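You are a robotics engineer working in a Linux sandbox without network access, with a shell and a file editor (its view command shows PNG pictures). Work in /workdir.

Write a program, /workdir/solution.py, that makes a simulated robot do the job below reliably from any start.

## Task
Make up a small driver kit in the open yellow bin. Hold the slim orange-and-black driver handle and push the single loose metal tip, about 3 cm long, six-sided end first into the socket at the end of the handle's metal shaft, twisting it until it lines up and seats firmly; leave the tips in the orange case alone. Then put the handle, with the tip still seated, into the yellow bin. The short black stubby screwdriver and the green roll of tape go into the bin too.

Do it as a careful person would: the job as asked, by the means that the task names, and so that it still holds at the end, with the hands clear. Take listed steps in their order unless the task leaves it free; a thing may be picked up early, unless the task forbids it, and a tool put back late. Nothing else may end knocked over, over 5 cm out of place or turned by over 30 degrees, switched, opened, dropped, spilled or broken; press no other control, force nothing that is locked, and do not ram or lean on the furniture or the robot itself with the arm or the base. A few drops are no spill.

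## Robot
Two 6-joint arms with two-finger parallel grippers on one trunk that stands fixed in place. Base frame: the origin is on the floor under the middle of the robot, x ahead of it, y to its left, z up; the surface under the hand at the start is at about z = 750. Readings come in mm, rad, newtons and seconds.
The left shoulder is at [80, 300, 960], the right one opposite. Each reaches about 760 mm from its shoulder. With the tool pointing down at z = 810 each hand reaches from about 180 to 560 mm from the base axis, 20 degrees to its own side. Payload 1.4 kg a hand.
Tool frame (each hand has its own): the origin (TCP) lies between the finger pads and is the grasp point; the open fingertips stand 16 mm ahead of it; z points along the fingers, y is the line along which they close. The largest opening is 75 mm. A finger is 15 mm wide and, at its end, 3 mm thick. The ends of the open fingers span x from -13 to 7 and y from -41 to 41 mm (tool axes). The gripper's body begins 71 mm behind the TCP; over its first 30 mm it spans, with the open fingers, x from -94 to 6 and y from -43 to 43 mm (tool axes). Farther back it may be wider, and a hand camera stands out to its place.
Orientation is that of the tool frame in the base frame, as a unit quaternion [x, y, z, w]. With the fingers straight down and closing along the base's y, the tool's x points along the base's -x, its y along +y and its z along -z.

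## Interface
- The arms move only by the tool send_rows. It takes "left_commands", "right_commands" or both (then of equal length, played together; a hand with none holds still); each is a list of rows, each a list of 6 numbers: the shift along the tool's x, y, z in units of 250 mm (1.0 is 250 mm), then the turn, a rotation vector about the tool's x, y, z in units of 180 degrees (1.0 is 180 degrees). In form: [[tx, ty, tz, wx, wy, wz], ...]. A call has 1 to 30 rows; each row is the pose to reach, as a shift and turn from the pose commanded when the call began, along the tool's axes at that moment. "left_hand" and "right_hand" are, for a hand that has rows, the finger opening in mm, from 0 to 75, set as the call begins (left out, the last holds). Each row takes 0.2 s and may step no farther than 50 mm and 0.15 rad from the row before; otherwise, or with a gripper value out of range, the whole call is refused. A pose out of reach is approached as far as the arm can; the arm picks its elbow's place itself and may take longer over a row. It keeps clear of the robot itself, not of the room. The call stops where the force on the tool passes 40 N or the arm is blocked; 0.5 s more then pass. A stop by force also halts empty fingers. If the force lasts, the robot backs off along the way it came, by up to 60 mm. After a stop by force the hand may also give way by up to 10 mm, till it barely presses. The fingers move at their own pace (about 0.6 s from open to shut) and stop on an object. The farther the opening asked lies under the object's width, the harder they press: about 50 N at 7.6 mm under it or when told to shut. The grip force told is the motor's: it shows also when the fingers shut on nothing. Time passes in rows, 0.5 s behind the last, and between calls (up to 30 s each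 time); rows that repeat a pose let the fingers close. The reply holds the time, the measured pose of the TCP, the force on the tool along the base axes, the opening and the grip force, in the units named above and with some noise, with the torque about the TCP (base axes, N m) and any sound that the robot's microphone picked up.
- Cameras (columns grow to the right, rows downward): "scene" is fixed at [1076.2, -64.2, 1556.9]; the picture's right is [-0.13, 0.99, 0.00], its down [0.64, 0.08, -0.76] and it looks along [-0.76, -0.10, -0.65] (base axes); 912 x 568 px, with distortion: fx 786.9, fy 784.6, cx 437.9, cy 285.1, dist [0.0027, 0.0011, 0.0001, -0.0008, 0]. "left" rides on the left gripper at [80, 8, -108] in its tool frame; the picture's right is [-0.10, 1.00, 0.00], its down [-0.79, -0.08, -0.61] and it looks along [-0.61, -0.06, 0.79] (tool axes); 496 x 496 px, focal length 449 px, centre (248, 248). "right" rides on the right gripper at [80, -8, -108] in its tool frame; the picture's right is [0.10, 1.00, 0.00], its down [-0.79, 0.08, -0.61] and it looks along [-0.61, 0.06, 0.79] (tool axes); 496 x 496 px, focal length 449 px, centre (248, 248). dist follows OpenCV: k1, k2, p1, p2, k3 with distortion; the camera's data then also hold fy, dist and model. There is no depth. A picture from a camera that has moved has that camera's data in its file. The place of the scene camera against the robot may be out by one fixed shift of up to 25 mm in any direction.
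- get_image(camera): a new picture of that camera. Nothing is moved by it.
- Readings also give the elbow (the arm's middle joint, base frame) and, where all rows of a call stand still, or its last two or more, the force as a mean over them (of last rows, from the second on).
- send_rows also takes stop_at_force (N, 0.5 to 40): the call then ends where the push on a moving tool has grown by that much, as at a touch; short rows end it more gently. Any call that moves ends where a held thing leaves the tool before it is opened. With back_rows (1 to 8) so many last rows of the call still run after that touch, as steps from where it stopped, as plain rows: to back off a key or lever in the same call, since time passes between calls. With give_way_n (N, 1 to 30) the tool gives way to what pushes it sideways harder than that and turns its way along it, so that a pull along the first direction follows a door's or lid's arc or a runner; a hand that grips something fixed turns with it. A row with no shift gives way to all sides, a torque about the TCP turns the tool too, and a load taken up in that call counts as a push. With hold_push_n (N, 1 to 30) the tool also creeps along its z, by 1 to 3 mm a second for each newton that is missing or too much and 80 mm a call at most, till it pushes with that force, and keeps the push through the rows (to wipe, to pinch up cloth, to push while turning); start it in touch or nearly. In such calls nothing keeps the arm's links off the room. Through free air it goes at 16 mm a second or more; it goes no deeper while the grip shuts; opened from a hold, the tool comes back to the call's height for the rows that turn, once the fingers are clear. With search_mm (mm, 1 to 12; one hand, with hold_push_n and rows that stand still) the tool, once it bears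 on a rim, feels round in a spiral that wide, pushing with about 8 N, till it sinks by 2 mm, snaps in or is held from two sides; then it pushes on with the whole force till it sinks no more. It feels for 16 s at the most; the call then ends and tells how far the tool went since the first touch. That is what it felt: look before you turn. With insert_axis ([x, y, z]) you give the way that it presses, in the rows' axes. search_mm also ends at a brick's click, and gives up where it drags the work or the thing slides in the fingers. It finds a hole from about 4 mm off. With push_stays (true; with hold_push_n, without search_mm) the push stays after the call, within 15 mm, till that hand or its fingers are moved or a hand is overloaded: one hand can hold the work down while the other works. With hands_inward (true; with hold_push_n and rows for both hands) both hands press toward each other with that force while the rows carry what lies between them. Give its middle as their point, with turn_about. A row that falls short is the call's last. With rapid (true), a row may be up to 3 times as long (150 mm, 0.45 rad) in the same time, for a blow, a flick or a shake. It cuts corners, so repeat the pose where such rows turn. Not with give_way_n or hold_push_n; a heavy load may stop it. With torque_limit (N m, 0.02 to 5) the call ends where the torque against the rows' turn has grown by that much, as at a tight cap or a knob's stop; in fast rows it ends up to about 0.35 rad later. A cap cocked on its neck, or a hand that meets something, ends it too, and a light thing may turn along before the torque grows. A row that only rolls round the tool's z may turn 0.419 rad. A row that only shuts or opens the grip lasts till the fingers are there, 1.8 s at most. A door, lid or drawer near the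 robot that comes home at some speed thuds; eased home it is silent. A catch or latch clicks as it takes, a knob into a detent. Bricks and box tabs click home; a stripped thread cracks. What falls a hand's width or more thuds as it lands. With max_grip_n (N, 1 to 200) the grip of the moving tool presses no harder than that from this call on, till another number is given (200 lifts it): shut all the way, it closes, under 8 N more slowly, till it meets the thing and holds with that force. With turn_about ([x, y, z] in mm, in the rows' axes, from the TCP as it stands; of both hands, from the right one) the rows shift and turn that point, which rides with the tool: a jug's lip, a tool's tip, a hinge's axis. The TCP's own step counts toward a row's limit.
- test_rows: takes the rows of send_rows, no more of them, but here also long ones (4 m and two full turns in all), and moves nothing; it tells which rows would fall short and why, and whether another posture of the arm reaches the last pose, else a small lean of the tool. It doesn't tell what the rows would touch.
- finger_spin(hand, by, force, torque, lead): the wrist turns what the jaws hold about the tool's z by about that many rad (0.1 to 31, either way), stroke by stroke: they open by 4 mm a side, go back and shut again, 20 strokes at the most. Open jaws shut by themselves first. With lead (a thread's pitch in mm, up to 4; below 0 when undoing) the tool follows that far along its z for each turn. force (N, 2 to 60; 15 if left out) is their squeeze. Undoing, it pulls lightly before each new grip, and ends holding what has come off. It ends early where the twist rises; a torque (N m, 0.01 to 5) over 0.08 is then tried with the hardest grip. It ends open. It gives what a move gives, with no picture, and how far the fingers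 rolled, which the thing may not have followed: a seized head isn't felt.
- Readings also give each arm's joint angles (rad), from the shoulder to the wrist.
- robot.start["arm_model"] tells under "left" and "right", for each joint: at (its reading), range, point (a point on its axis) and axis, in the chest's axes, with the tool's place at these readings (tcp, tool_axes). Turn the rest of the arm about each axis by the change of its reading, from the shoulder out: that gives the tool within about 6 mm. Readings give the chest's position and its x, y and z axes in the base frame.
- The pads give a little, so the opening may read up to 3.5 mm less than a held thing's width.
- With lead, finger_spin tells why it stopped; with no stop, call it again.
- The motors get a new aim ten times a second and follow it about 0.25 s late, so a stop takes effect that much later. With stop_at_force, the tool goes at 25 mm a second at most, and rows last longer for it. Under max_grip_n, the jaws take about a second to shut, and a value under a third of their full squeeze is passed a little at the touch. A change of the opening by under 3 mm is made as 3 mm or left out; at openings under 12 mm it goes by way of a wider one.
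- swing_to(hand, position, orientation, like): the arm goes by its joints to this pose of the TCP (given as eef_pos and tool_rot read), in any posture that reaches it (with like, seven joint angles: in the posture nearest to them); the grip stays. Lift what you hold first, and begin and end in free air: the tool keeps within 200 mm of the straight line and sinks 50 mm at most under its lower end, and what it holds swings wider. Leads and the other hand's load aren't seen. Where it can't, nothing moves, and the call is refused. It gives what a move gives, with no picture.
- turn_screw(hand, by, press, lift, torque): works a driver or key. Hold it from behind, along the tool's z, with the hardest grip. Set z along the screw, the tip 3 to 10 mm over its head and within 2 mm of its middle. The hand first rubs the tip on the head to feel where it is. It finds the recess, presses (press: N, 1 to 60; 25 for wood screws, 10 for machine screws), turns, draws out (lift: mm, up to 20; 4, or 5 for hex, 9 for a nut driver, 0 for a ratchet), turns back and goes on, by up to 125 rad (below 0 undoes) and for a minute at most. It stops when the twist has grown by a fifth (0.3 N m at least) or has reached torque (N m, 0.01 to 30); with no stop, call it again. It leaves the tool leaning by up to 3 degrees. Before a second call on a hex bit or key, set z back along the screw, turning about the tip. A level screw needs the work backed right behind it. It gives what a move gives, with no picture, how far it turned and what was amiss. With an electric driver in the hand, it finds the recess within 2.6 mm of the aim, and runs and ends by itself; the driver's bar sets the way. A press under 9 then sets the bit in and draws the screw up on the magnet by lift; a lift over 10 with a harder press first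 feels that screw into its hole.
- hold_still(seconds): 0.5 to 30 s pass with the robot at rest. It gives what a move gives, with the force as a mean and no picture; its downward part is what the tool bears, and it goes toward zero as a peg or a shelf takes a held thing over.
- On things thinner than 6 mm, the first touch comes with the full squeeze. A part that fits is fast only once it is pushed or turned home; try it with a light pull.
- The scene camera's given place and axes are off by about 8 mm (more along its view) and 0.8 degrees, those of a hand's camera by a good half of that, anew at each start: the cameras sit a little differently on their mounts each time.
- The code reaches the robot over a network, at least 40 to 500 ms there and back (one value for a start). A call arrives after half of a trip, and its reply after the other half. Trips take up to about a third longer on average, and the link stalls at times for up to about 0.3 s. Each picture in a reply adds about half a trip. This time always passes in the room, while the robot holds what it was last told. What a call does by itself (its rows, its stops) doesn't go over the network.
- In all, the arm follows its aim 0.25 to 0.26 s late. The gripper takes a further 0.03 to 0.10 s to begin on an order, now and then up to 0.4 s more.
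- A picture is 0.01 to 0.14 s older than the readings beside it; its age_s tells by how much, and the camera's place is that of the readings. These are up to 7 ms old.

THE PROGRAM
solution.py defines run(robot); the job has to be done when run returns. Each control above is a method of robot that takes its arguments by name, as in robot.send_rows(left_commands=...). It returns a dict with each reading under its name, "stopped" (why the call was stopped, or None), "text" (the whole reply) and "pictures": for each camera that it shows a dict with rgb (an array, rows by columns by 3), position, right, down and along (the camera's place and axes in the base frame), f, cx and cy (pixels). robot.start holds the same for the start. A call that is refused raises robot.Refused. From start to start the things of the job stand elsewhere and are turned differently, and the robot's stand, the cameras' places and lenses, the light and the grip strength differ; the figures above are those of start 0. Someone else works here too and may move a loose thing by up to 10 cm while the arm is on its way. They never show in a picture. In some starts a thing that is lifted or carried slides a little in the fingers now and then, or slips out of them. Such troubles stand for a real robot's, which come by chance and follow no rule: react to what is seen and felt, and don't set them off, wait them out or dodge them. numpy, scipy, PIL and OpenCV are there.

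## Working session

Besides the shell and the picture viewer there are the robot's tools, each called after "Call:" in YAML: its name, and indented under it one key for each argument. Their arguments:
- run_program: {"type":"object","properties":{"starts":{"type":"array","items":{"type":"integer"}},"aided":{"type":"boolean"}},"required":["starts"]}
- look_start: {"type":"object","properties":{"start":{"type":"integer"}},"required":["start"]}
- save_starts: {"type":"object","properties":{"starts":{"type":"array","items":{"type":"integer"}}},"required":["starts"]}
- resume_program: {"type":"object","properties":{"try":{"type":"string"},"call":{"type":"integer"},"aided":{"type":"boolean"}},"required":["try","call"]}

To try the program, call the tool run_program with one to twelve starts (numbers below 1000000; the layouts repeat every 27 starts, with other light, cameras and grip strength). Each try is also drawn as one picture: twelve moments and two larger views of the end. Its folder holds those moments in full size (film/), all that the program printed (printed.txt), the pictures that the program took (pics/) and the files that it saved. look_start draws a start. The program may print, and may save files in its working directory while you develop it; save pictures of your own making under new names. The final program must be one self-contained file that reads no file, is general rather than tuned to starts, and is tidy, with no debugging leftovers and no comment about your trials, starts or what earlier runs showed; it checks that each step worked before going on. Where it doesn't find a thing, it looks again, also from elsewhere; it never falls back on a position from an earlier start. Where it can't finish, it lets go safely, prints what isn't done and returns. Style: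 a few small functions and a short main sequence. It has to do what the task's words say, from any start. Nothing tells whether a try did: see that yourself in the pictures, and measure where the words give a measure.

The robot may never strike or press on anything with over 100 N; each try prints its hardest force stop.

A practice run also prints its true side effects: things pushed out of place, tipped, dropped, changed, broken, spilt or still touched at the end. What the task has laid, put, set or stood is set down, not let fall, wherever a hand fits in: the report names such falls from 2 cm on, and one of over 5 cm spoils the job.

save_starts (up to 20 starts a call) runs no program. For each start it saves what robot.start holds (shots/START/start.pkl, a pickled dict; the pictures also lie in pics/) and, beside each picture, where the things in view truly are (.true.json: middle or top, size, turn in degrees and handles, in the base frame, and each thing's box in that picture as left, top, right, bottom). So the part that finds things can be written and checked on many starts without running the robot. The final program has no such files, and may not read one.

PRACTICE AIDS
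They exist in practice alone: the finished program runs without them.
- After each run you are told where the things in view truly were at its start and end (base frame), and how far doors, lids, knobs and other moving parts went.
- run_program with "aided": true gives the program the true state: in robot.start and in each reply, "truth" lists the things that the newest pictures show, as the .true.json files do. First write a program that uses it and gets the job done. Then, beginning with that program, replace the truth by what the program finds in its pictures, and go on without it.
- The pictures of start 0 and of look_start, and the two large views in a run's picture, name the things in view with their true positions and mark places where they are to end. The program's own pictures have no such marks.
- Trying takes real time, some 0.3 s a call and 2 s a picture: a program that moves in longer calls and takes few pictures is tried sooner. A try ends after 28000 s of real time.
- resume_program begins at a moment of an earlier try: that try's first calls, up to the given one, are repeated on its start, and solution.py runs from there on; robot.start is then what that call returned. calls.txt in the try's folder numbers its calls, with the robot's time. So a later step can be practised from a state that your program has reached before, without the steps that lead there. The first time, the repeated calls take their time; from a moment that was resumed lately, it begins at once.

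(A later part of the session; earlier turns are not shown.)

```bash
cd /workdir && wc -l src/*.py && cat src/a_head.py src/b_arm.py
```

```text
   62 src/a_head.py
  189 src/b_arm.py
  258 src/c_see.py
   62 src/d_bin.py
   66 src/e_eyes.py
  383 src/f_grip.py
  292 src/g_mate.py
   67 src/h_main.py
 1379 total
"""Seat the loose tip in the driver handle, then put handle, stubby driver and tape into the bin.

Lengths are in mm and forces in N. A pose is a pair (position, rotation matrix) in the base frame.
"""
import re
from contextlib import suppress
from dataclasses import dataclass, replace
from itertools import product

import cv2
import numpy as np
from scipy import ndimage, optimize
from scipy.spatial.transform import Rotation

TABLE = 750.0
UP = np.array([0.0, 0.0, 1.0])
SIDE = {"left": 1, "right": -1}
OTHER = {"left": "right", "right": "left"}


class Failed(Exception):
    """A step did not work out."""


def unit(v):
    return np.asarray(v, float) / np.linalg.norm(v)


def ramp(v, zero, one):
    return np.clip((v - zero) / (one - zero), 0, 1)


def heading(degrees):
    return np.array([np.cos(np.radians(degrees)), np.sin(np.radians(degrees)), 0.0])


def bearing(v):
    return np.degrees(np.arctan2(v[1], v[0]))


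def rx(a):
    return np.array([[1, 0, 0], [0, np.cos(a), -np.sin(a)], [0, np.sin(a), np.cos(a)]])


def ry(a):
    return np.array([[np.cos(a), 0, np.sin(a)], [0, 1, 0], [-np.sin(a), 0, np.cos(a)]])


def rz(a):
    return np.array([[np.cos(a), -np.sin(a), 0], [np.sin(a), np.cos(a), 0], [0, 0, 1]])


def turned(degrees):
    """Rotation matrix of a rotation vector in degrees."""
    return Rotation.from_rotvec(np.radians(degrees)).as_matrix()


def down(yaw, pitch=0, roll=0):
    """Fingers down, tool x heading `yaw`; then rolled about that heading and pitched about tool y."""
    return rz(np.radians(yaw)) @ rx(np.pi + np.radians(roll)) @ ry(np.radians(pitch))


# ---------------------------------------------------------------- the arms

UPPER_ARM, FOREARM, FOREARM_BEND, WRIST = 264.0, 252.2, 0.240, 74.2
TCP_OFFSET = np.array([43.95, 0, 166.08])
LOWEST = np.array([-2.58, -1.536, FOREARM_BEND + 0.35, -1.536, -1.536, -2.059])
HIGHEST = np.array([2.58, 2.059, 3.054, 1.536, 1.536, 2.059])
STIFFNESS = np.array([80, 80, 80, 10, 10, 10]) * 1000.0  # N mm per rad
STICTION = np.array([0.004, 0.014, 0.005, 0.007, 0.008, 0.008])  # rad
FROM_ABOVE = np.array([0, -0.03, -0.02, 0.045, 0, 0])


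def base(hand):
    return np.array([60, 300 * SIDE[hand], 960.0])


def chain(hand, q):
    """A point on each joint's axis, these axes, and the tool's orientation."""
    turret = rz(q[0])
    shoulder = base(hand) + 20 * turret[:, 0]
    elbow = shoulder + UPPER_ARM * (turret @ ry(q[1]))[:, 2]
    knuckle = elbow + FOREARM * (turret @ ry(q[1] + q[2] - FOREARM_BEND))[:, 2]
    link = turret @ ry(q[1] + q[2] + q[3])
    wrist, R = knuckle + WRIST * link[:, 2], link @ rx(q[4]) @ rz(q[5])
    return [base(hand), shoulder, elbow, knuckle, wrist, wrist], [UP, *3 * [turret[:, 1]], link[:, 0], R[:, 2]], R


def forward(hand, q):
    points, _, R = chain(hand, q)
    return points[-1] + R @ TCP_OFFSET, R


def inverse(hand, pose):
    wrist = pose[0] - pose[1] @ TCP_OFFSET - base(hand)
    turret = np.arctan2(wrist[1], wrist[0])
    M = rz(-turret) @ pose[1]
    pitch = np.arctan2(M[0, 2], M[2, 2]) % (2 * np.pi)
    r, z = np.hypot(*wrist[:2]) - 20 - WRIST * np.sin(pitch), wrist[2] - WRIST * np.cos(pitch)
    bend = np.arccos(np.clip((r * r + z * z - UPPER_ARM ** 2 - FOREARM ** 2) / (2 * UPPER_ARM * FOREARM), -1, 1))
    shoulder = np.arctan2(r, z) - np.arctan2(FOREARM * np.sin(bend), UPPER_ARM + FOREARM * np.cos(bend))
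    elbow = bend + FOREARM_BEND
    return np.array([turret, shoulder, elbow, pitch - shoulder - elbow, -np.arcsin(M[1, 2]), np.arctan2(M[1, 0], M[1, 1])])


def slack(hand, pose, joints=slice(6)):
    """How far the joints stay from their limits at a pose, in rad; below zero out of reach."""
    q = inverse(hand, pose)
    return np.minimum(q - LOWEST, HIGHEST - q)[joints].min()


def lean(hand, q, point, force):
    """How far the soft joints must be sent past q to press with a force at a point."""
    points, axes, _ = chain(hand, q)
    return np.cross(axes, point - np.array(points)) @ force / STIFFNESS


def raised(pose, height):
    return pose[0] + height * UP, pose[1]


def leaned_out(hand, pose, degrees):
    """The pose with the fingers swung away from the arm's base."""
    return pose[0], turned(unit(np.cross(pose[0] - base(hand), UP)) * degrees) @ pose[1]


def column(hand, pose, top):
    """Poses straight up from a pose to a height, leaning out where the arm could not reach otherwise."""
    poses, degrees = [pose], 0
    for z in np.linspace(pose[0][2], top, int(np.ceil(max(top - pose[0][2], 0) / 30)) + 1)[1:]:
        upright = np.append(pose[0][:2], z), pose[1]
        while degrees < min(z - pose[0][2], 120) / 2 and slack(hand, leaned_out(hand, upright, degrees), [2, 3]) < 0.08:
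            degrees += 2
        poses.append(leaned_out(hand, upright, degrees))
    return poses


def waypoints(hand, stations):
    """Joint positions from the first station through the others, close enough together to be rows."""
    path = []
    for a, b in zip(stations, stations[1:]):
        (p, R), (p1, R1) = forward(hand, a), forward(hand, b)
        turn = Rotation.from_matrix(R.T @ R1).magnitude()
        rows = max(np.linalg.norm(p1 - p) / 35, turn / 0.11, abs(b - a).max() / 0.09, abs(b - a)[:3].max() / 0.065)
        path += list(np.linspace(a, b, int(rows) + 2)[1:])
    return path


class Arms:
    """Moves the arms by their joints, and learns by how much these trail their commands."""

    def __init__(self, robot):
        self.robot, self.state, self.sounds = robot, robot.start, []
        self.command = {hand: self.joints(hand) for hand in SIDE}
        self.trail = {hand: np.zeros(6) for hand in SIDE}

    def pose(self, hand):
        return np.array(self.state[f"{hand}_eef_pos"]), Rotation.from_quat(self.state[f"{hand}_tool_rot"]).as_matrix()

    def joints(self, hand):
        return inverse(hand, self.pose(hand))

    def aim(self, hand):
        return self.command[hand] - self.trail[hand]

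    def gap(self, hand):
        return self.state[f"{hand}_finger_gap"]

    def sent(self, hand, q):
        now = self.command[hand]
        return np.clip(q + self.trail[hand], np.minimum(LOWEST + 0.02, now), np.maximum(HIGHEST - 0.02, now))

    def rows(self, hand, path):
        p0, R0 = forward(hand, self.command[hand])
        rows, last = [], np.zeros(3)
        for q in path:
            p, R = forward(hand, self.sent(hand, q))
            turn = Rotation.from_matrix(R0.T @ R).as_rotvec() / np.pi
            last = turn - 2 * unit(turn) if np.linalg.norm(turn - last) > 1 else turn
            rows.append([*(p - p0) @ R0 / 250, *last])
        return {f"{hand}_commands": np.array(rows).tolist()}

    def allows(self, hand, stations):
        """Whether the arm can pass these joint positions without meeting the robot itself."""
        path = waypoints(hand, [self.aim(hand), *stations])
        path = path[::-(len(path) // 30 + 1)][::-1]
        with suppress(self.robot.Refused):
            return "fall short" not in self.robot.test_rows(**self.rows(hand, path))["text"]

    def send(self, paths, **options):
        """Play one call's rows; raises Failed where the call is cut short."""
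        for hand, path in paths.items():
            options.update(self.rows(hand, path))
        try:
            self.state = self.robot.send_rows(**options)
        except self.robot.Refused as refusal:
            raise Failed(f"a move was refused: {refusal}")
        self.sounds += re.findall("snap|pop", str(self.state.get("heard")))
        stop = self.state["stopped"] or ("out of reach" in self.state["text"] and "out of reach")
        for hand, path in paths.items():
            self.command[hand] = self.joints(hand) if stop else self.sent(hand, path[-1])
        if stop:
            raise Failed(f"a move was cut short: {stop}")

    def align(self, hand):
        """Command the present pose outright, after a call that ended at an unknown one."""
        p, R = forward(hand, self.command[hand])
        with suppress(self.robot.Refused):
            self.state = self.robot.swing_to(hand=hand, position=p.tolist(), like=self.state[f"{hand}_joint angles"],
                                             orientation=Rotation.from_matrix(R).as_quat().tolist())

    def follow(self, hand, stations, gap=None, **options):
        path = waypoints(hand, [self.aim(hand), *stations])
        if gap is not None:
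            options[f"{hand}_hand"] = gap
        for start in range(0, len(path), 20):
            self.send({hand: path[start:start + 20]}, **options)

    def learn(self, hand, wanted, gain=1.0):
        self.trail[hand] = np.clip(self.trail[hand] + gain * (wanted - self.joints(hand)), -0.08, 0.08)

    def move(self, hand, stations, gap=None):
        """Move through free air."""
        self.follow(hand, stations, gap)
        self.learn(hand, stations[-1], 0.7)

    def ease(self, hand, goal, away, *onward):
        """Come to `goal` from the side of `away`, every joint far enough to take up its friction."""
        back = np.where(away - goal < -0.004, -1, 1) * np.maximum(abs(away - goal), 3 * STICTION)
        self.follow(hand, [goal + k * back for k in (1, 1, 0.8, 0.6, 0.4, 0.2, 0)] + list(onward))

    def hover(self, hand, pose):
        q = inverse(hand, pose)
        self.ease(hand, q, q + FROM_ABOVE)
        self.learn(hand, q)

    def touch(self, hand, pose):
        """Press the fingertips lightly on what lies under them; a little harder while they stay short of the pose."""
        q, near = inverse(hand, pose), inverse(hand, raised(pose, 6))
        self.ease(hand, near, near + FROM_ABOVE, near, q, q + lean(hand, q, pose[0], -2 * UP))
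        before = np.inf
        for force in (3.2, 4.4, 5.6):
            short = self.pose(hand)[0][2] - pose[0][2]
            if short < 1.5 or before - short < 1:
                break
            before = short
            self.follow(hand, [q + lean(hand, q, pose[0], -force * UP)])

    def set_gap(self, hand, gap, squeeze=200):
        self.follow(hand, 5 * [self.aim(hand)], gap, max_grip_n=squeeze)
```

```bash
cd /workdir && cat src/g_mate.py src/h_main.py
```

```text
# ---------------------------------------------------------------- seating the tip

TIP_GRIPS = [Grip(0, 0, -4.7, 0, skew) for skew in (0, -10, 10, -20, 20, -30, 30)]
HANDLE_GRIPS = [Grip(0, -20, 7)]
SOCKET = np.array([40, 0, -7.5]), ry(np.radians(20)) @ rz(np.pi) @ rx(np.pi / 2)  # roughly, in the left tool's frame
FINGER_EDGE = 6.6
TILT = [0, 10, 0]
ASIDE = np.array([0.4, 0, 0, 0, 0, 0])  # the left arm's swing away from the right hand


def fit_rod(view, point, axis, parts):
    """Move a rod's axis onto its two edges in a view. Parts are (from, to, radius)."""
    radii = np.array([part[2] for part in parts])
    for reach in (0.9, 0.6, 0.4):
        across, _ = view.frame(point, axis)
        design, offsets, weights = [], [], []
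        for k, side in product(range(len(parts)), (-1, 1)):
            s, t = np.arange(*parts[k][:2], 0.2), side * radii[k] + np.arange(-reach, reach, 0.03)
            edge = view.strip(point, axis, across, s, t + 0.2) - view.strip(point, axis, across, s, t - 0.2)
            edge = ndimage.gaussian_filter(np.linalg.norm(edge, axis=2), (1, 3), mode="nearest")
            best = edge.argmax(1)
            design += [[1, along, *side * np.eye(len(parts))[k]] for along in s]
            offsets += list(t[best] - side * radii[k])
            weights += list(ramp(edge.max(1), 0, 0.15) * (best > 0) * (best < len(t) - 1))
        design, robust = np.array(design), np.array(weights)
        for scale in (0.4, 0.3, 0.2, 0.15, 0.1, 0.1):
            normal = design.T * robust @ design + np.diag([0.01, 0.1] + [2] * len(parts))
            x = np.linalg.solve(normal, design.T * robust @ offsets)
            robust = weights / (1 + ((offsets - design @ x) / scale) ** 2) ** 2
        point, axis, radii = point + across * x[0], unit(axis + across * x[1]), radii + x[2:]
    return point, axis, radii


def find_hole(view, point, axis):
    """The middle of the six-sided hole in the socket's face, and the direction to one of its corners."""
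    across, toward = view.frame(point, axis)

    def clearness(centres, twist, apothem, step):
        angles = twist + np.pi / 6 + np.repeat(np.arange(6), 5)[:, None] * np.pi / 3
        normal = np.cos(angles) * toward + np.sin(angles) * across
        rim = apothem * (normal + np.tile(np.linspace(-0.42, 0.42, 5), 6)[:, None] * np.cross(axis, normal))
        outer, inner = (np.log(light(view.sample(centres[:, None] + rim + k * normal)) + 0.05) for k in (step, -step))
        return np.sort(outer - inner, axis=1)[:, :24].mean(1)

    centres = point + np.arange(-3, 3, 0.2)[:, None] * axis
    point = centres[clearness(centres, 0, 2.2, 0.9).argmax()]
    centres = point + grid(0.7, 0.05).reshape(-1, 3) @ [axis, across, toward]
    trials = list(product(np.radians(np.arange(-30, 30, 1.5)), (2.0, 2.1, 2.2, 2.3)))
    scores = np.array([clearness(centres, *trial, 0.2) for trial in trials])
    trial, centre = np.unravel_index(scores.argmax(), scores.shape)
    return centres[centre], toward * np.cos(trials[trial][0]) + across * np.sin(trials[trial][0])


def find_shaft(view, mouth, axis, reach):
    """The socket's mouth and axis from the orange shaft behind it, and how clearly that shows."""
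    behind = 12 * axis + 3 * view.frame(mouth, axis)[1]
    end, score = find_end(view, mouth + behind, axis, orange, 3.85, 12, reach)
    return *fit_rod(view, end - behind, axis, [(3, 10, 4.95), (16, 26, 3.85)])[:2], score


def frame_of(axis, second):
    third = unit(np.cross(axis, second))
    return np.column_stack([axis, np.cross(third, axis), third])


def compose(pose, inner):
    return pose[0] + pose[1] @ inner[0], pose[1] @ inner[1]


def invert(pose):
    return -pose[0] @ pose[1], pose[1].T


def measure_tip(view, pose):
    """The tip's six-sided end in the right tool's frame: x points out of it, y to a corner."""
    p, R = pose
    end, score = find_tip_end(view, p + R @ [18, 0, 14], -R[:, 0], 7)
    ahead = (end - p) @ R[:, 0]
    if score < 0.4 or not 13 < ahead < 22:
        raise Failed("the tip does not sit well in the fingers")
    end, axis, (radius,) = fit_rod(view, end, -R[:, 0], [(1.5, ahead - 9, 2.15)])
    held_by_flats = radius < 2.13
    return (end - p) @ R, frame_of(-axis @ R, [0, 1, 0]) @ rx(np.pi / 6 * held_by_flats)


def measure_socket(view, pose, expected):
    """The socket in the left tool's frame: x leads into it, y to the corner nearest the expected one."""
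    p, R = pose
    mouth, axis, score = find_shaft(view, p + R @ expected[0], R @ expected[1][:, 0], 12)
    if score < 0.4:
        raise Failed("the handle does not sit well in the fingers")
    mouth, corner = find_hole(view, mouth, axis)
    frames = [R.T @ frame_of(axis, corner) @ rx(k * np.pi / 3) for k in range(6)]
    return (mouth - p) @ R, max(frames, key=lambda frame: frame[:, 1] @ expected[1][:, 1])


class Mating:
    """Brings the held tip into the held socket. A key is (offset, turn in degrees, force) of the tip,
    in the socket's frame."""

    def __init__(self, bench):
        self.bench, self.arms, self.eyes = bench, bench.arms, bench.eyes
        self.shift, self.bend = np.zeros(3), np.zeros(3)  # where the readings of the two arms disagree
        self.socket = None
        self.measure()

    def measure(self):
        self.tip = measure_tip(self.eyes.view("right"), self.arms.pose("right"))
        expected = self.socket or compose(SOCKET, (np.zeros(3), self.tip[1]))
        self.socket = measure_socket(self.eyes.view("left"), self.arms.pose("left"), expected)

    def mouth(self):
        p, R = compose(self.arms.pose("left"), self.socket)
        return p + self.shift, Rotation.from_rotvec(self.bend).as_matrix() @ R

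    def offset(self):
        return compose(invert(self.mouth()), compose(self.arms.pose("right"), self.tip))[0]

    def hands_at(self, mouth, apart):
        return {"left": compose(mouth, invert(self.socket)),
                "right": compose(compose(mouth, ([-apart, 0, 0], np.eye(3))), invert(self.tip))}

    def meeting_places(self):
        """Poses of the socket at which each camera sees both parts before the bare mat, the best first."""
        rated, bare = [], ndimage.gaussian_filter(self.eyes.bare, 3)
        for x, y, yaw, roll in product(range(350, 480, 30), range(-80, 250, 30), range(-65, -10, 12), range(30, 91, 15)):
            mouth = np.array([x, y, 830.0]), down(yaw, 0, roll)
            poses = self.hands_at(mouth, 10)
            value = min(self.bench.comfort(hand, pose) for hand, pose in poses.items())
            if value > 0:
                ground = [mouth[0]]
                for hand, (p, R) in poses.items():
                    ray = mouth[0] - p - R @ self.eyes.place[hand]
                    ground.append(mouth[0] + ray * (TABLE - 830) / ray[2])
                ground = ndimage.map_coordinates(bare, (ground - FLOOR[0, 0]).T[:2] / 10, order=1)
                upright = min(-R[2, 2] for _, R in poses.values())
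                rated.append((value + ground.sum() + 2 * upright - abs(yaw + 40) / 300, mouth))
        return [mouth for _, mouth in sorted(rated, key=lambda pair: -pair[0])]

    def meet(self):
        """Bring the right hand to a meeting place, and swing the left one in from outside."""
        bench, arms = self.bench, self.arms
        for mouth in self.meeting_places()[:60:2]:
            bench.stand_clear("left", mouth[0])
            poses = self.hands_at(mouth, 35)
            way = bench.route("right", poses["right"])
            spare = inverse("right", (poses["right"][0] - [35, 0, 0], poses["right"][1]))
            if way and arms.allows("right", [*way, spare]):
                arms.move("right", way)
                left = inverse("left", poses["left"])
                way = bench.route("left", forward("left", left + ASIDE))
                if way and arms.allows("left", [*way, left]):
                    arms.move("left", way)
                    return arms.move("left", [left])
        raise Failed("there is no place for the hands to meet")

    def look(self, reach):
        """Each camera finds the other hand's part. Returns by how much that moved the socket,
        or infinity where the right camera does not see it."""
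        right, left, before = self.eyes.view("right"), self.eyes.view("left"), self.shift
        for reach in (reach, 3):
            mouth, frame = self.mouth()
            seen, axis, score = find_shaft(right, mouth, frame[:, 0], reach)
            if score < 0.65:
                return np.inf
            self.shift, self.bend = self.shift + seen - mouth, self.bend + np.cross(frame[:, 0], axis)
            ray, rise = unit(seen - right.origin), right.frame(seen, axis)[1]
            end, frame = compose(self.arms.pose("right"), self.tip)
            end, back = end - self.shift, Rotation.from_rotvec(-self.bend).apply(-frame[:, 0])
            seen, score = find_end(left, end, back, brass, 2.15, 6, reach)
            if score < 0.4:
                return reach
            seen, seen_back, _ = fit_rod(left, seen, back, [(1.5, self.tip[0][0] - 8.5, 2.15)])
            across = left.frame(seen, seen_back)[0]
            self.shift = self.shift - ray * ((seen - end) @ across) / (ray @ across)
            self.bend = self.bend - np.cross(axis, rise) * (back @ across) / (rise @ across)
        return np.linalg.norm(self.shift - before)

    def anchor(self):
        self.target, self.rest = self.mouth(), self.arms.joints("left")
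        self.arms.trail["left"] = self.arms.command["left"] - self.rest

    def joints(self, offset, turn):
        return inverse("right", compose(compose(self.target, (np.array(offset), turned(turn))), invert(self.tip)))

    def place(self, offset, turn, tolerance):
        """Bring the tip to an offset before the mouth, without touching."""
        self.anchor()
        goal, away = self.joints(offset, turn), self.joints(np.subtract(offset, [14, 0, 0]), turn)
        for gain in (1, 1, 0.6, 0.6, 0.6, 0.6):
            self.arms.ease("right", goal, away)
            error = self.offset() - offset
            if np.linalg.norm(error * [0.5, 1, 1]) < tolerance:
                break
            self.arms.learn("right", goal, gain)
        self.key = np.array([offset, turn, [0, 0, 0]], float)
        self.bench.check_hold("right")
        self.bench.check_hold("left")

    def press(self, offset, turn, force, rows=8, **options):
        """Go on to a key, the left arm bearing against the right."""
        keys = np.linspace(self.key, [offset, turn, force], rows + 1)[1:]
        paths, self.key = {"left": [], "right": []}, keys[-1]
        for offset, turn, force in keys:
            q, push = self.joints(offset, turn), self.target[1] @ force
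            paths["right"].append(q + lean("right", q, self.target[0], push))
            paths["left"].append(self.rest + lean("left", self.rest, self.target[0], -push))
        self.arms.send(paths, **options)

    def depth(self):
        return self.offset()[0] - 0.6 - 0.7 * self.key[2, 0]

    def push(self, force, twist):
        """Push straight in, first letting both arms take up what they are off the line."""
        at = [self.offset()[0], 0, 0]
        self.arms.learn("right", self.joints(at, self.key[1]), 0.5)
        self.arms.learn("left", self.rest, 0.5)
        self.press(at, [twist, 0, 0], [force, 0, 0])

    def aim(self):
        """Line the tip up, a little off the mouth's middle and tilted toward it."""
        self.measure()
        for apart in (24, 15, 7, 0):
            self.place([-apart, 0, -1], TILT, 4)
            if self.look(DISCORD) < np.inf:
                break
        else:
            raise Failed("the socket does not show from the right hand")
        for _ in range(4):
            self.place([-6, 0, -1], TILT, 1.5)
            if self.look(8) < 1.5:
                return self.place([-1.5, 0, -1], TILT, 0.6)
        raise Failed("the cameras do not agree where the socket is")

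    def enter(self):
        """Dip one edge into the mouth, slide it to the wall, straighten up and twist till the tip sinks."""
        self.press([0.5, 0, -1], TILT, [0, 0, 0], 3)
        self.press([0, 0, -1], TILT, [1.5, 0, 0], 5)
        self.press([0.3, 0, 0], TILT, [1.5, 0, 1.2])
        self.press([0.5, 0, 0], [0, 0, 0], [1.5, 0, 0.5], 10)
        for twist in (6, -6, 15, -15, 24, -24, 32, None):
            if np.linalg.norm(self.offset()[1:]) > 5 or twist is None:
                self.press([-25, 0, 0], self.key[1], [0, 0, 0])
                return False
            if self.depth() > 4:
                return True
            self.push(3, twist)

    def drive(self):
        """Push till the tip snaps in. Returns whether it did."""
        for force in (3, 5, 8):
            if not self.bench.seated():
                self.push(force, self.key[1, 0] * 0.5)
        return self.bench.seated()

    def let_go(self):
        """Open the fingers round the tip without pulling at it. Returns how deep it is in."""
        depth = min(self.depth(), self.tip[0][0] - FINGER_EDGE)
        self.press([depth + 1.3, 0, 0], self.key[1], [1, 0, 0])
        del self.bench.held["right"]
        self.press(*self.key, 3, right_hand=28)
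        self.press([depth - 4, 0, 0], self.key[1], [0, 0, 0], 5)
        return depth

    def regrip(self):
        """Take the tip farther back, so that the fingers do not meet the socket before it is home."""
        depth = self.let_go()
        self.tip = np.array([21, 0, 11]), self.tip[1]
        self.place([depth, 0, 0], self.key[1], 1.2)
        self.press(*self.key, 4, right_hand=0)
        if self.arms.gap("right") > 0.6:
            self.bench.held["right"] = "tip", TIP_GRIPS[0]

    def withdraw(self):
        p, R = forward("right", self.arms.aim("right"))
        self.arms.move("right", [inverse("right", (p - 32 * R[:, 0], R))])
        self.arms.move("left", [self.arms.aim("left") + ASIDE])

    def seat(self):
        self.meet()
        try:
            if not any(self.aim() or self.enter() for _ in range(4)):
                raise Failed("the tip did not enter the socket")
            if not self.drive():
                self.regrip()
            if not self.drive():
                raise Failed("the tip did not snap in")
            self.let_go()
        finally:
            self.withdraw()


# ---------------------------------------------------------------- the job

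BIN_PLACES = {"handle": (122, -26), "stubby": (122, 18), "tape": (183, 0)}  # from the back wall, from the middle
ATTEMPTS = 5


def find_bin(bench, attempt):
    bench.clear_hands()
    bench.eyes.chart(bench.eyes.view("scene"), FLOOR[0, 0], np.inf)
    bench.find_bin()


def seat_tip(bench, attempt):
    parts = [("handle", "left", HANDLE_GRIPS), ("tip", "right", TIP_GRIPS)]
    for part in parts[::-1] if attempt % 2 else parts:
        bench.fetch(*part)
    Mating(bench).seat()


def bin_pose(bin, name, pitch, spread=1):
    """Where the hand sets a thing down in the bin, leaning so that its body stays between the walls."""
    along, across = np.array(BIN_PLACES[name]) * [1, spread]
    return bin.point(max(along, 122 - 1.1 * pitch), across, 15), down(bin.yaw + 180, pitch, -0.62 * across)


def stow(bench, attempt, name):
    if bench.in_bin(name):
        return
    if name == "handle" and not bench.seated():
        seat_tip(bench, attempt)
    pitches = (-20, -30, -40) if name == "tape" else (0, -10, -20, -30)
    pitch = next((p for p in pitches if slack("right", raised(bin_pose(bench.bin, name, p), 20)) > 0.1), None)
    if pitch is None:
        raise Failed("the bin is out of reach")
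    grips = wall_grips([pitch]) if name == "tape" else [Grip(0, pitch, -24 * (name == "handle") - pitch / 5)]
    bench.fetch(name, "right", grips)
    for spread, leeway in ((1, 15), (0.6, 22), (0, 40)):
        bench.look_at_bin(bench.bin)
        if bench.put("right", bin_pose(bench.bin, name, pitch, spread), leeway):
            break
    if not bench.in_bin(name):
        raise Failed(f"the {name} does not show in the bin")


def persist(bench, step, *arguments):
    """Try a step till it works; returns whether it did."""
    for attempt in range(ATTEMPTS):
        try:
            step(bench, attempt, *arguments)
            return True
        except (Failed, ValueError) as failure:
            print(f"Setback: {failure}.")
            bench.recover()
            if attempt:
                bench.clear_hands()
    return False


def run(robot):
    bench = Bench(robot)
    bin_found = persist(bench, find_bin)
    for name in ("handle", "stubby", "tape"):
        if not (bin_found and persist(bench, stow, name)):
            print(f"Not done: the {name} is not in the bin.")
    if not bench.seated():
        print("Not done: the tip is not seated in the handle.")
    bench.clear_hands()
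```

```bash
cd /workdir && cat src/f_grip.py
```

```text
# ---------------------------------------------------------------- handling things

LOW, HIGH = 835, 945  # heights of the TCP that clear the things on the mat, and the bin
DISCORD = 28  # by how much the two arms may differ on one place
HAND_BODY = np.array([(x, side * y, z) for side in (-1, 0, 1) for x, y, z in (
    (0, 41, 16), (7, 55, -25), (-25, 55, -25), (7, 68, -68), (-45, 68, -68), (-94, 68, -68), (-94, 43, -101),
    (50, 10, -108), (100, 15, -98), (-100, 45, -166), (0, 45, -166), (-44, 45, -240))])
WIDTH = {"tip": 4, "handle": 18, "stubby": 35, "tape": 16}
SQUEEZE = {"tip": 200, "handle": 200, "stubby": 35, "tape": 25}
SURE = {"tip": 0.7, "handle": 0.6, "stubby": 0.62, "tape": 0.7}


@dataclass
class Grip:
    """How a hand takes a thing: its heading against the thing's, its pitch, the TCP's place ahead of and
    beside the thing's centre, and a skew that the closing fingers take out."""
    turn: float
    pitch: float
    ahead: float
    beside: float = 0
    skew: float = 0

    def pose(self, thing):
        yaw = thing.yaw + self.turn
        p = thing.centre + rz(np.radians(yaw)) @ [self.ahead, self.beside, 0]
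        return np.append(p[:2], TABLE + 15), down(yaw + self.skew, self.pitch)


def wall_grips(pitches):
    return [Grip(turn, pitch, -pitch / 5, beside)
            for turn, pitch, beside in product(range(0, 360, 30), pitches, (-24, 24))]


def any_grips(name):
    pitches = (20, 0, -20, -35)
    if name == "tape":
        return wall_grips(pitches[:3])
    return [Grip(turn, pitch, -pitch / 5, 0, skew) for turn, pitch, skew in product((0, 180), pitches, (0, -25, 25))]


class Bench:
    """Finds, takes and sets down the things of the job."""

    def __init__(self, robot):
        self.arms = Arms(robot)
        self.eyes = Eyes(robot, self.arms)
        self.held = {}  # hand: the thing's name and the grip
        self.last_seen, self.taken = {}, {}
        self.bin = None

    def free_hands(self):
        return [hand for hand in SIDE if hand not in self.held]

    def bin_distance(self, pose):
        return self.bin.distance(pose[0] + HAND_BODY @ pose[1].T).min() if self.bin else 0

    def comfort(self, hand, pose, margin=0):
        """From 1 for a pose well within reach and clear of the bin down to 0 for one that cannot be taken."""
        value = min(slack(hand, pose) / 0.3, 1) - 0.25
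        if value > 0:
            beyond = pose[0] + 25 * UP + margin * heading(bearing(pose[0] - base(hand))), pose[1]
            value = min(value, slack(hand, beyond) / 0.2 - 0.1, self.bin_distance(pose) / 50 - 0.2)
        return max(value, 0) / 0.75

    def route(self, hand, goal):
        """Joint stations up, across and down to a pose, as low as the bin allows; None if there is no way."""
        start = forward(hand, self.arms.aim(hand))
        for height in (LOW, HIGH):
            up, back = ([inverse(hand, p) for p in column(hand, pose, height)] for pose in (start, goal))
            across = [forward(hand, q) for q in waypoints(hand, [up[-1], back[-1]])]
            if height == HIGH or all(self.bin_distance(pose) > 30 and pose[0][2] > LOW - 20 for pose in across):
                if self.arms.allows(hand, up + back[::-1]):
                    return up + back[::-1]

    def travel(self, hand, goal, gap=None):
        stations = self.route(hand, goal)
        if not stations:
            raise Failed(f"the {hand} arm has no way to {goal[0].round()}")
        self.arms.move(hand, stations, gap)
        self.check_hold(hand)

    def stand_clear(self, hand, point):
        """Take a hand away from a point at which the other is to work. With a load it stays low over the mat."""
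        p, R = self.arms.pose(hand)
        if np.linalg.norm((p - point)[:2]) > 300 and (point[1] - p[1]) * SIDE[hand] < -250:
            return
        if hand in self.held:
            places = FLOOR[::3, ::3].reshape(-1, 3)
            places = places[((point[1] - places[:, 1]) * SIDE[hand] < -310) & (self.eyes.room(places) > 20)]
            for place in sorted(places, key=lambda place: np.linalg.norm(place - p))[:60]:
                pose = np.append(place[:2], LOW), down(bearing(base(hand) - place), self.held[hand][1].pitch)
                if self.comfort(hand, pose) > 0.5 and self.route(hand, pose):
                    return self.travel(hand, pose)
        self.park(hand)

    def park(self, hand):
        out = 30 * SIDE[hand]
        self.travel(hand, (base(hand) + 280 * heading(out) + 15 * UP, down(out + 180)))

    def look_at(self, hand, point, height=HIGH, swing=0):
        """A view of a point on the table from a free hand, or None if the hand cannot get there."""
        yaw = bearing(base(hand) - point) + swing
        for pitch in (10, 0, -10, -20, -30, -40):
            R = down(yaw, pitch)
            eye, sight = R @ self.eyes.given[hand], R @ [-0.55, 0, 1]
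            p = point - eye + sight * (height + eye[2] - point[2]) / sight[2]
            out = (p - base(hand)) * [1, 1, 0]
            pose = p + unit(out) * max(0, 240 - np.linalg.norm(out)), R
            if slack(hand, pose) > 0.1 and (height >= HIGH or self.bin_distance(pose) > 45):
                self.stand_clear(OTHER[hand], p)
                if self.route(hand, pose):
                    self.travel(hand, pose, 75)
                    view = self.eyes.view(hand)
                    self.eyes.chart(view, point, 220)
                    return view

    def sweep(self):
        """Views of the whole table within reach."""
        yield self.eyes.view("scene")
        for inward, radius, hand in product((45, 10, -25, -60), (470, 300), self.free_hands()):
            view = self.look_at(hand, (base(hand) + radius * heading(-inward * SIDE[hand])) * [1, 1, 0] + TABLE * UP)
            if view:
                yield view

    def find_bin(self):
        for view in self.sweep():
            guess, match = spot_bin(view)
            if match > 0.15:
                with suppress(Failed):
                    return self.look_at_bin(guess)
        raise Failed("the bin was not found")

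    def look_at_bin(self, guess):
        """Fit the bin from above its back wall, and return that view."""
        for _ in range(3):
            pose = column("right", (guess.point(15, 0, 0), down(guess.yaw + 180, -10)), 975)[-1]
            self.stand_clear("left", pose[0])
            self.travel("right", pose, None if "right" in self.held else 75)
            view = self.eyes.view("right")
            found, match = fit_bin(view, guess, self.arms.pose("right")[0])
            if match < 0.6:
                found, match = spot_bin(view)
            elif np.linalg.norm(found.centre - guess.centre) < 45 and abs(found.yaw - guess.yaw) < 15:
                self.bin = found
                return view
            if match < 0.2:
                break
            guess = found
        raise Failed("the bin is not where it seemed to be")

    def candidates(self, view, name, centre, reach):
        return [thing for thing in detect(view, name, centre, reach) if not self.bin.covers(thing.centre)
                and min(np.linalg.norm(thing.centre - base(hand)) for hand in SIDE) < 670]

    def guesses(self, name):
        if name in self.last_seen:
            yield self.last_seen[name]
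        for view in self.sweep():
            found = self.candidates(view, name, FLOOR.mean((0, 1)), 520)
            yield from (thing for thing in found if thing.score > 0.6 * SURE[name])

    def examine(self, guess):
        """Look at a guess from high up and then from close by. Returns the thing if it is there."""
        hand = min(self.free_hands(), key=lambda hand: np.linalg.norm(guess.centre - base(hand)))
        thing, sure = None, SURE[guess.name]
        for swing in (0, 60 * SIDE[hand], -60 * SIDE[hand]):
            view = self.look_at(hand, guess.centre, HIGH, swing)
            found = view and self.candidates(view, guess.name, guess.centre, 160)
            if found and found[0].score > sure:
                thing = guess = found[0]
                view = self.look_at(hand, thing.centre, LOW, swing)
                if not view:
                    break
                view.trust = 0.75
                closer = self.candidates(view, thing.name, thing.centre, 130)
                if closer and closer[0].score > sure:
                    return closer[0]
            elif found and found[0].score > 0.6 * sure:
                guess = found[0]
            elif guess.score < sure:
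                break
        return thing

    def find(self, name):
        for guess in self.guesses(name):
            thing = self.examine(guess)
            if thing:
                self.last_seen[name] = thing
                return thing
        raise Failed(f"the {name} was not found")

    def choose_grip(self, thing, hand, grips):
        """The best of these grips that a hand can take on a thing, or None."""
        radius = np.linalg.norm((thing.centre - base(hand))[:2])
        natural = np.interp(radius, [200, 320, 480, 620], [20, 0, 0, -30])
        rated = []
        for grip in grips:
            p, R = pose = grip.pose(thing)
            comfort = self.comfort(hand, pose)
            if comfort > 0:
                outer_finger = p + rz(np.radians(thing.yaw + grip.turn)) @ [0, 1.8 * grip.beside, 0]
                room = min(self.eyes.room([outer_finger])[0], 30) if grip.beside else 0
                rated.append((comfort + room / 25 - abs(grip.pitch - natural) / 50 - abs(grip.skew) / 40, grip))
        for _, grip in sorted(rated, key=lambda pair: -pair[0])[:12]:
            self.stand_clear(OTHER[hand], thing.centre)
            if self.route(hand, raised(grip.pose(thing), -8)):
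                return grip

    def choose_place(self, name, hand, grip, taker=None, grips=()):
        """Where a hand can lay a thing on bare mat so that `taker` can take it with one of `grips`."""
        for thing in self.last_seen.values():
            self.eyes.mark(thing, False)
        places = FLOOR[::3, ::3].reshape(-1, 3) + SHAPES[name].height * UP
        for arm in (hand, taker or hand):
            places = places[abs(np.linalg.norm((places - base(arm))[:, :2], axis=1) - 410) < 150]
        things = [Thing(name, place, yaw) for place in places for yaw in range(0, 360, 20)]
        rooms = self.eyes.room([thing.spine() for thing in things]).min(1) - SHAPES[name].radius
        best, top = None, 0
        for k in np.argsort(-rooms):
            space = min(rooms[k], 60) / 30
            if rooms[k] < 20 or space + 1 <= top:
                break
            comfort = self.comfort(hand, grip.pose(things[k]))
            if taker and comfort > max(top - space, 0):
                comfort = min(comfort, max(self.comfort(taker, g.pose(things[k]), DISCORD) for g in grips if not g.skew))
            if comfort > max(top - space, 0.15):
                best, top = things[k], space + comfort
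        if not best and taker:
            raise Failed(f"there is no room to hand the {name} over")
        return best or self.taken[name]

    def check_hold(self, hand):
        if hand in self.held:
            name, _ = self.held[hand]
            if not 0.3 * WIDTH[name] < self.arms.gap(hand) < WIDTH[name] + 4:
                self.release(hand)
                raise Failed(f"the {hand} hand does not hold the {name}")

    def release(self, hand):
        (name, grip), (p, R) = self.held.pop(hand), self.arms.pose(hand)
        self.last_seen[name] = Thing(name, np.append(p[:2], TABLE), bearing(R[:, 0]) - grip.turn, 1.0)
        self.arms.set_gap(hand, min(max(WIDTH[name], self.arms.gap(hand)) + 12, 75))

    def seated(self):
        return self.arms.sounds[-1:] == ["snap"]

    def in_bin(self, name):
        """Whether a thing was let go at the bin and shows in it."""
        if name not in self.last_seen or self.bin.distance(self.last_seen[name].centre) > 40:
            return False
        found = detect(self.look_at_bin(self.bin), name, self.bin.centre, 140, yellow)
        return any(self.bin.distance(thing.centre) < 15 and thing.score > 0.7 * SURE[name] for thing in found)

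    def sight(self, hand, thing):
        """The thing again, as a hand right over it sees it."""
        view = self.eyes.view(hand)
        view.trust = 0.9
        seen = refine(view, match(view, thing.name, thing.centre, 45, 1.5, thing.yaw + np.arange(-15, 16, 6)))
        if seen.score < 0.45:
            raise Failed(f"the {thing.name} does not lie as it did")
        turn = (seen.yaw - thing.yaw + 90) % 180 - 90
        return replace(seen, yaw=thing.yaw + turn * (thing.name != "tape"))

    def sight_tip(self, hand, tip, table_error):
        """The tip again, placed by its six-sided end, from a hand that stands on the mat round it."""
        view, end = self.eyes.view(hand), tip.centre + 14 * heading(tip.yaw)
        view.origin[2] -= table_error
        seen, score = find_tip_end(view, end, -heading(tip.yaw), 9)
        if score < 0.5:
            raise Failed("the tip does not lie between the fingers")
        return replace(tip, centre=tip.centre + (seen - end) * [1, 1, 0])

    def settle(self, hand, thing, grip):
        """Set the open fingers on the mat round a thing, till they are in place. Returns the thing as last seen."""
        table_error = 0
        for _ in range(6):
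            goal = raised(grip.pose(thing), table_error)
            self.arms.touch(hand, goal)
            p = self.arms.pose(hand)[0]
            table_error = p[2] - TABLE - 15
            if table_error > 12:
                raise Failed(f"the fingers came down on top of something at the {thing.name}")
            self.arms.learn(hand, inverse(hand, (np.append(goal[0][:2], p[2]), goal[1])), 0.8)
            if thing.name == "tip":
                thing = self.sight_tip(hand, thing, table_error)
            ahead, beside, _ = (p - grip.pose(thing)[0]) @ rz(np.radians(thing.yaw + grip.turn))
            exact = thing.name == "tip" and grip.ahead
            if abs(ahead) < (0.9 if exact else 3.5) and abs(beside) < 3.5 and abs(p[2] - goal[0][2]) < 1.5:
                break
        return thing

    def approach(self, hand, thing, grip):
        """Bring the open fingers over a thing. Returns it as seen from there."""
        height = max(2 * SHAPES[thing.name].height + 10, 24)
        self.travel(hand, raised(grip.pose(thing), height), WIDTH[thing.name] + 18)
        for _ in range(3):
            self.arms.hover(hand, raised(grip.pose(thing), height))
            before, thing = thing, self.sight(hand, thing)
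            steady = np.linalg.norm(thing.centre - before.centre) < 7 and abs(thing.yaw - before.yaw) < 8
            if steady or slack(hand, grip.pose(thing)) < 0:
                break
        return thing

    def pick(self, hand, thing, grip):
        name, arms = thing.name, self.arms
        if name == "tip" and grip.skew:  # a first pinch turns it square to the fingers
            thing = self.settle(hand, thing, replace(grip, ahead=0))
            arms.set_gap(hand, 0)
            arms.set_gap(hand, WIDTH[name] + 18)
            thing, grip = replace(thing, yaw=thing.yaw + grip.skew), replace(grip, skew=0)
        self.taken[name] = self.settle(hand, thing, grip)
        self.held[hand] = name, replace(grip, skew=0)
        arms.set_gap(hand, 0, SQUEEZE[name])
        self.check_hold(hand)
        self.eyes.mark(self.last_seen.pop(name), True)
        self.lift(hand, raised(arms.pose(hand), 10))

    def lift(self, hand, pose, height=LOW):
        self.arms.move(hand, [inverse(hand, p) for p in column(hand, pose, height)])
        self.check_hold(hand)

    def put(self, hand, pose, leeway):
        """Set the held thing down and let go, unless the hand is stopped more than `leeway` too high."""
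        self.travel(hand, raised(pose, 20))
        self.arms.touch(hand, pose)
        self.check_hold(hand)
        too_high = self.arms.pose(hand)[0][2] - pose[0][2]
        if too_high < leeway:
            self.arms.follow(hand, [inverse(hand, raised(pose, too_high))])
            self.release(hand)
        self.lift(hand, raised(pose, max(too_high, 0) + 10))
        return hand not in self.held

    def lay_down(self, hand, taker=None, grips=()):
        name, grip = self.held[hand]
        place = self.choose_place(name, hand, grip, taker, grips)
        if OTHER[hand] in self.free_hands():
            self.look_at(OTHER[hand], place.centre)
            place = self.choose_place(name, hand, grip, taker, grips)
        self.stand_clear(OTHER[hand], place.centre)
        if not self.put(hand, grip.pose(place), 25):
            self.eyes.mark(place, False)
            raise Failed(f"something lies where the {name} was to go")

    def fetch(self, name, hand, grips):
        """Get a thing into a hand with one of these grips, laying it down in between where needed."""
        for _ in range(3):
            for holder, (held, grip) in list(self.held.items()):
                if held == name and holder == hand and grip in grips:
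                    return
                if held == name or holder == hand:
                    self.lay_down(holder, *((hand, grips) if held == name else ()))
            thing = self.find(name)
            helpers = sorted(self.free_hands(), key=lambda free: np.linalg.norm(thing.centre - base(free)))
            for taker, choice in [(hand, grips)] + [(helper, any_grips(name)) for helper in helpers]:
                grip = self.choose_grip(thing, taker, choice)
                if grip:
                    thing = self.approach(taker, thing, grip)
                    if slack(taker, grip.pose(thing)) > 0.04:
                        self.pick(taker, thing, grip)
                        break
            else:
                raise Failed(f"the {name} cannot be reached")
        raise Failed(f"the {name} could not be brought into the {hand} hand")

    def recover(self):
        """After a setback, see what the hands still hold and raise them."""
        for hand in SIDE:
            with suppress(Failed):
                self.check_hold(hand)
            with suppress(Failed):
                self.lift(hand, raised(self.arms.pose(hand), 5))
                self.arms.align(hand)

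    def clear_hands(self):
        """Lay down whatever is held, and take both hands out of the way."""
        for hand in 2 * list(SIDE):
            with suppress(Failed):
                if hand in self.held:
                    self.lay_down(hand)
                self.park(hand)
```

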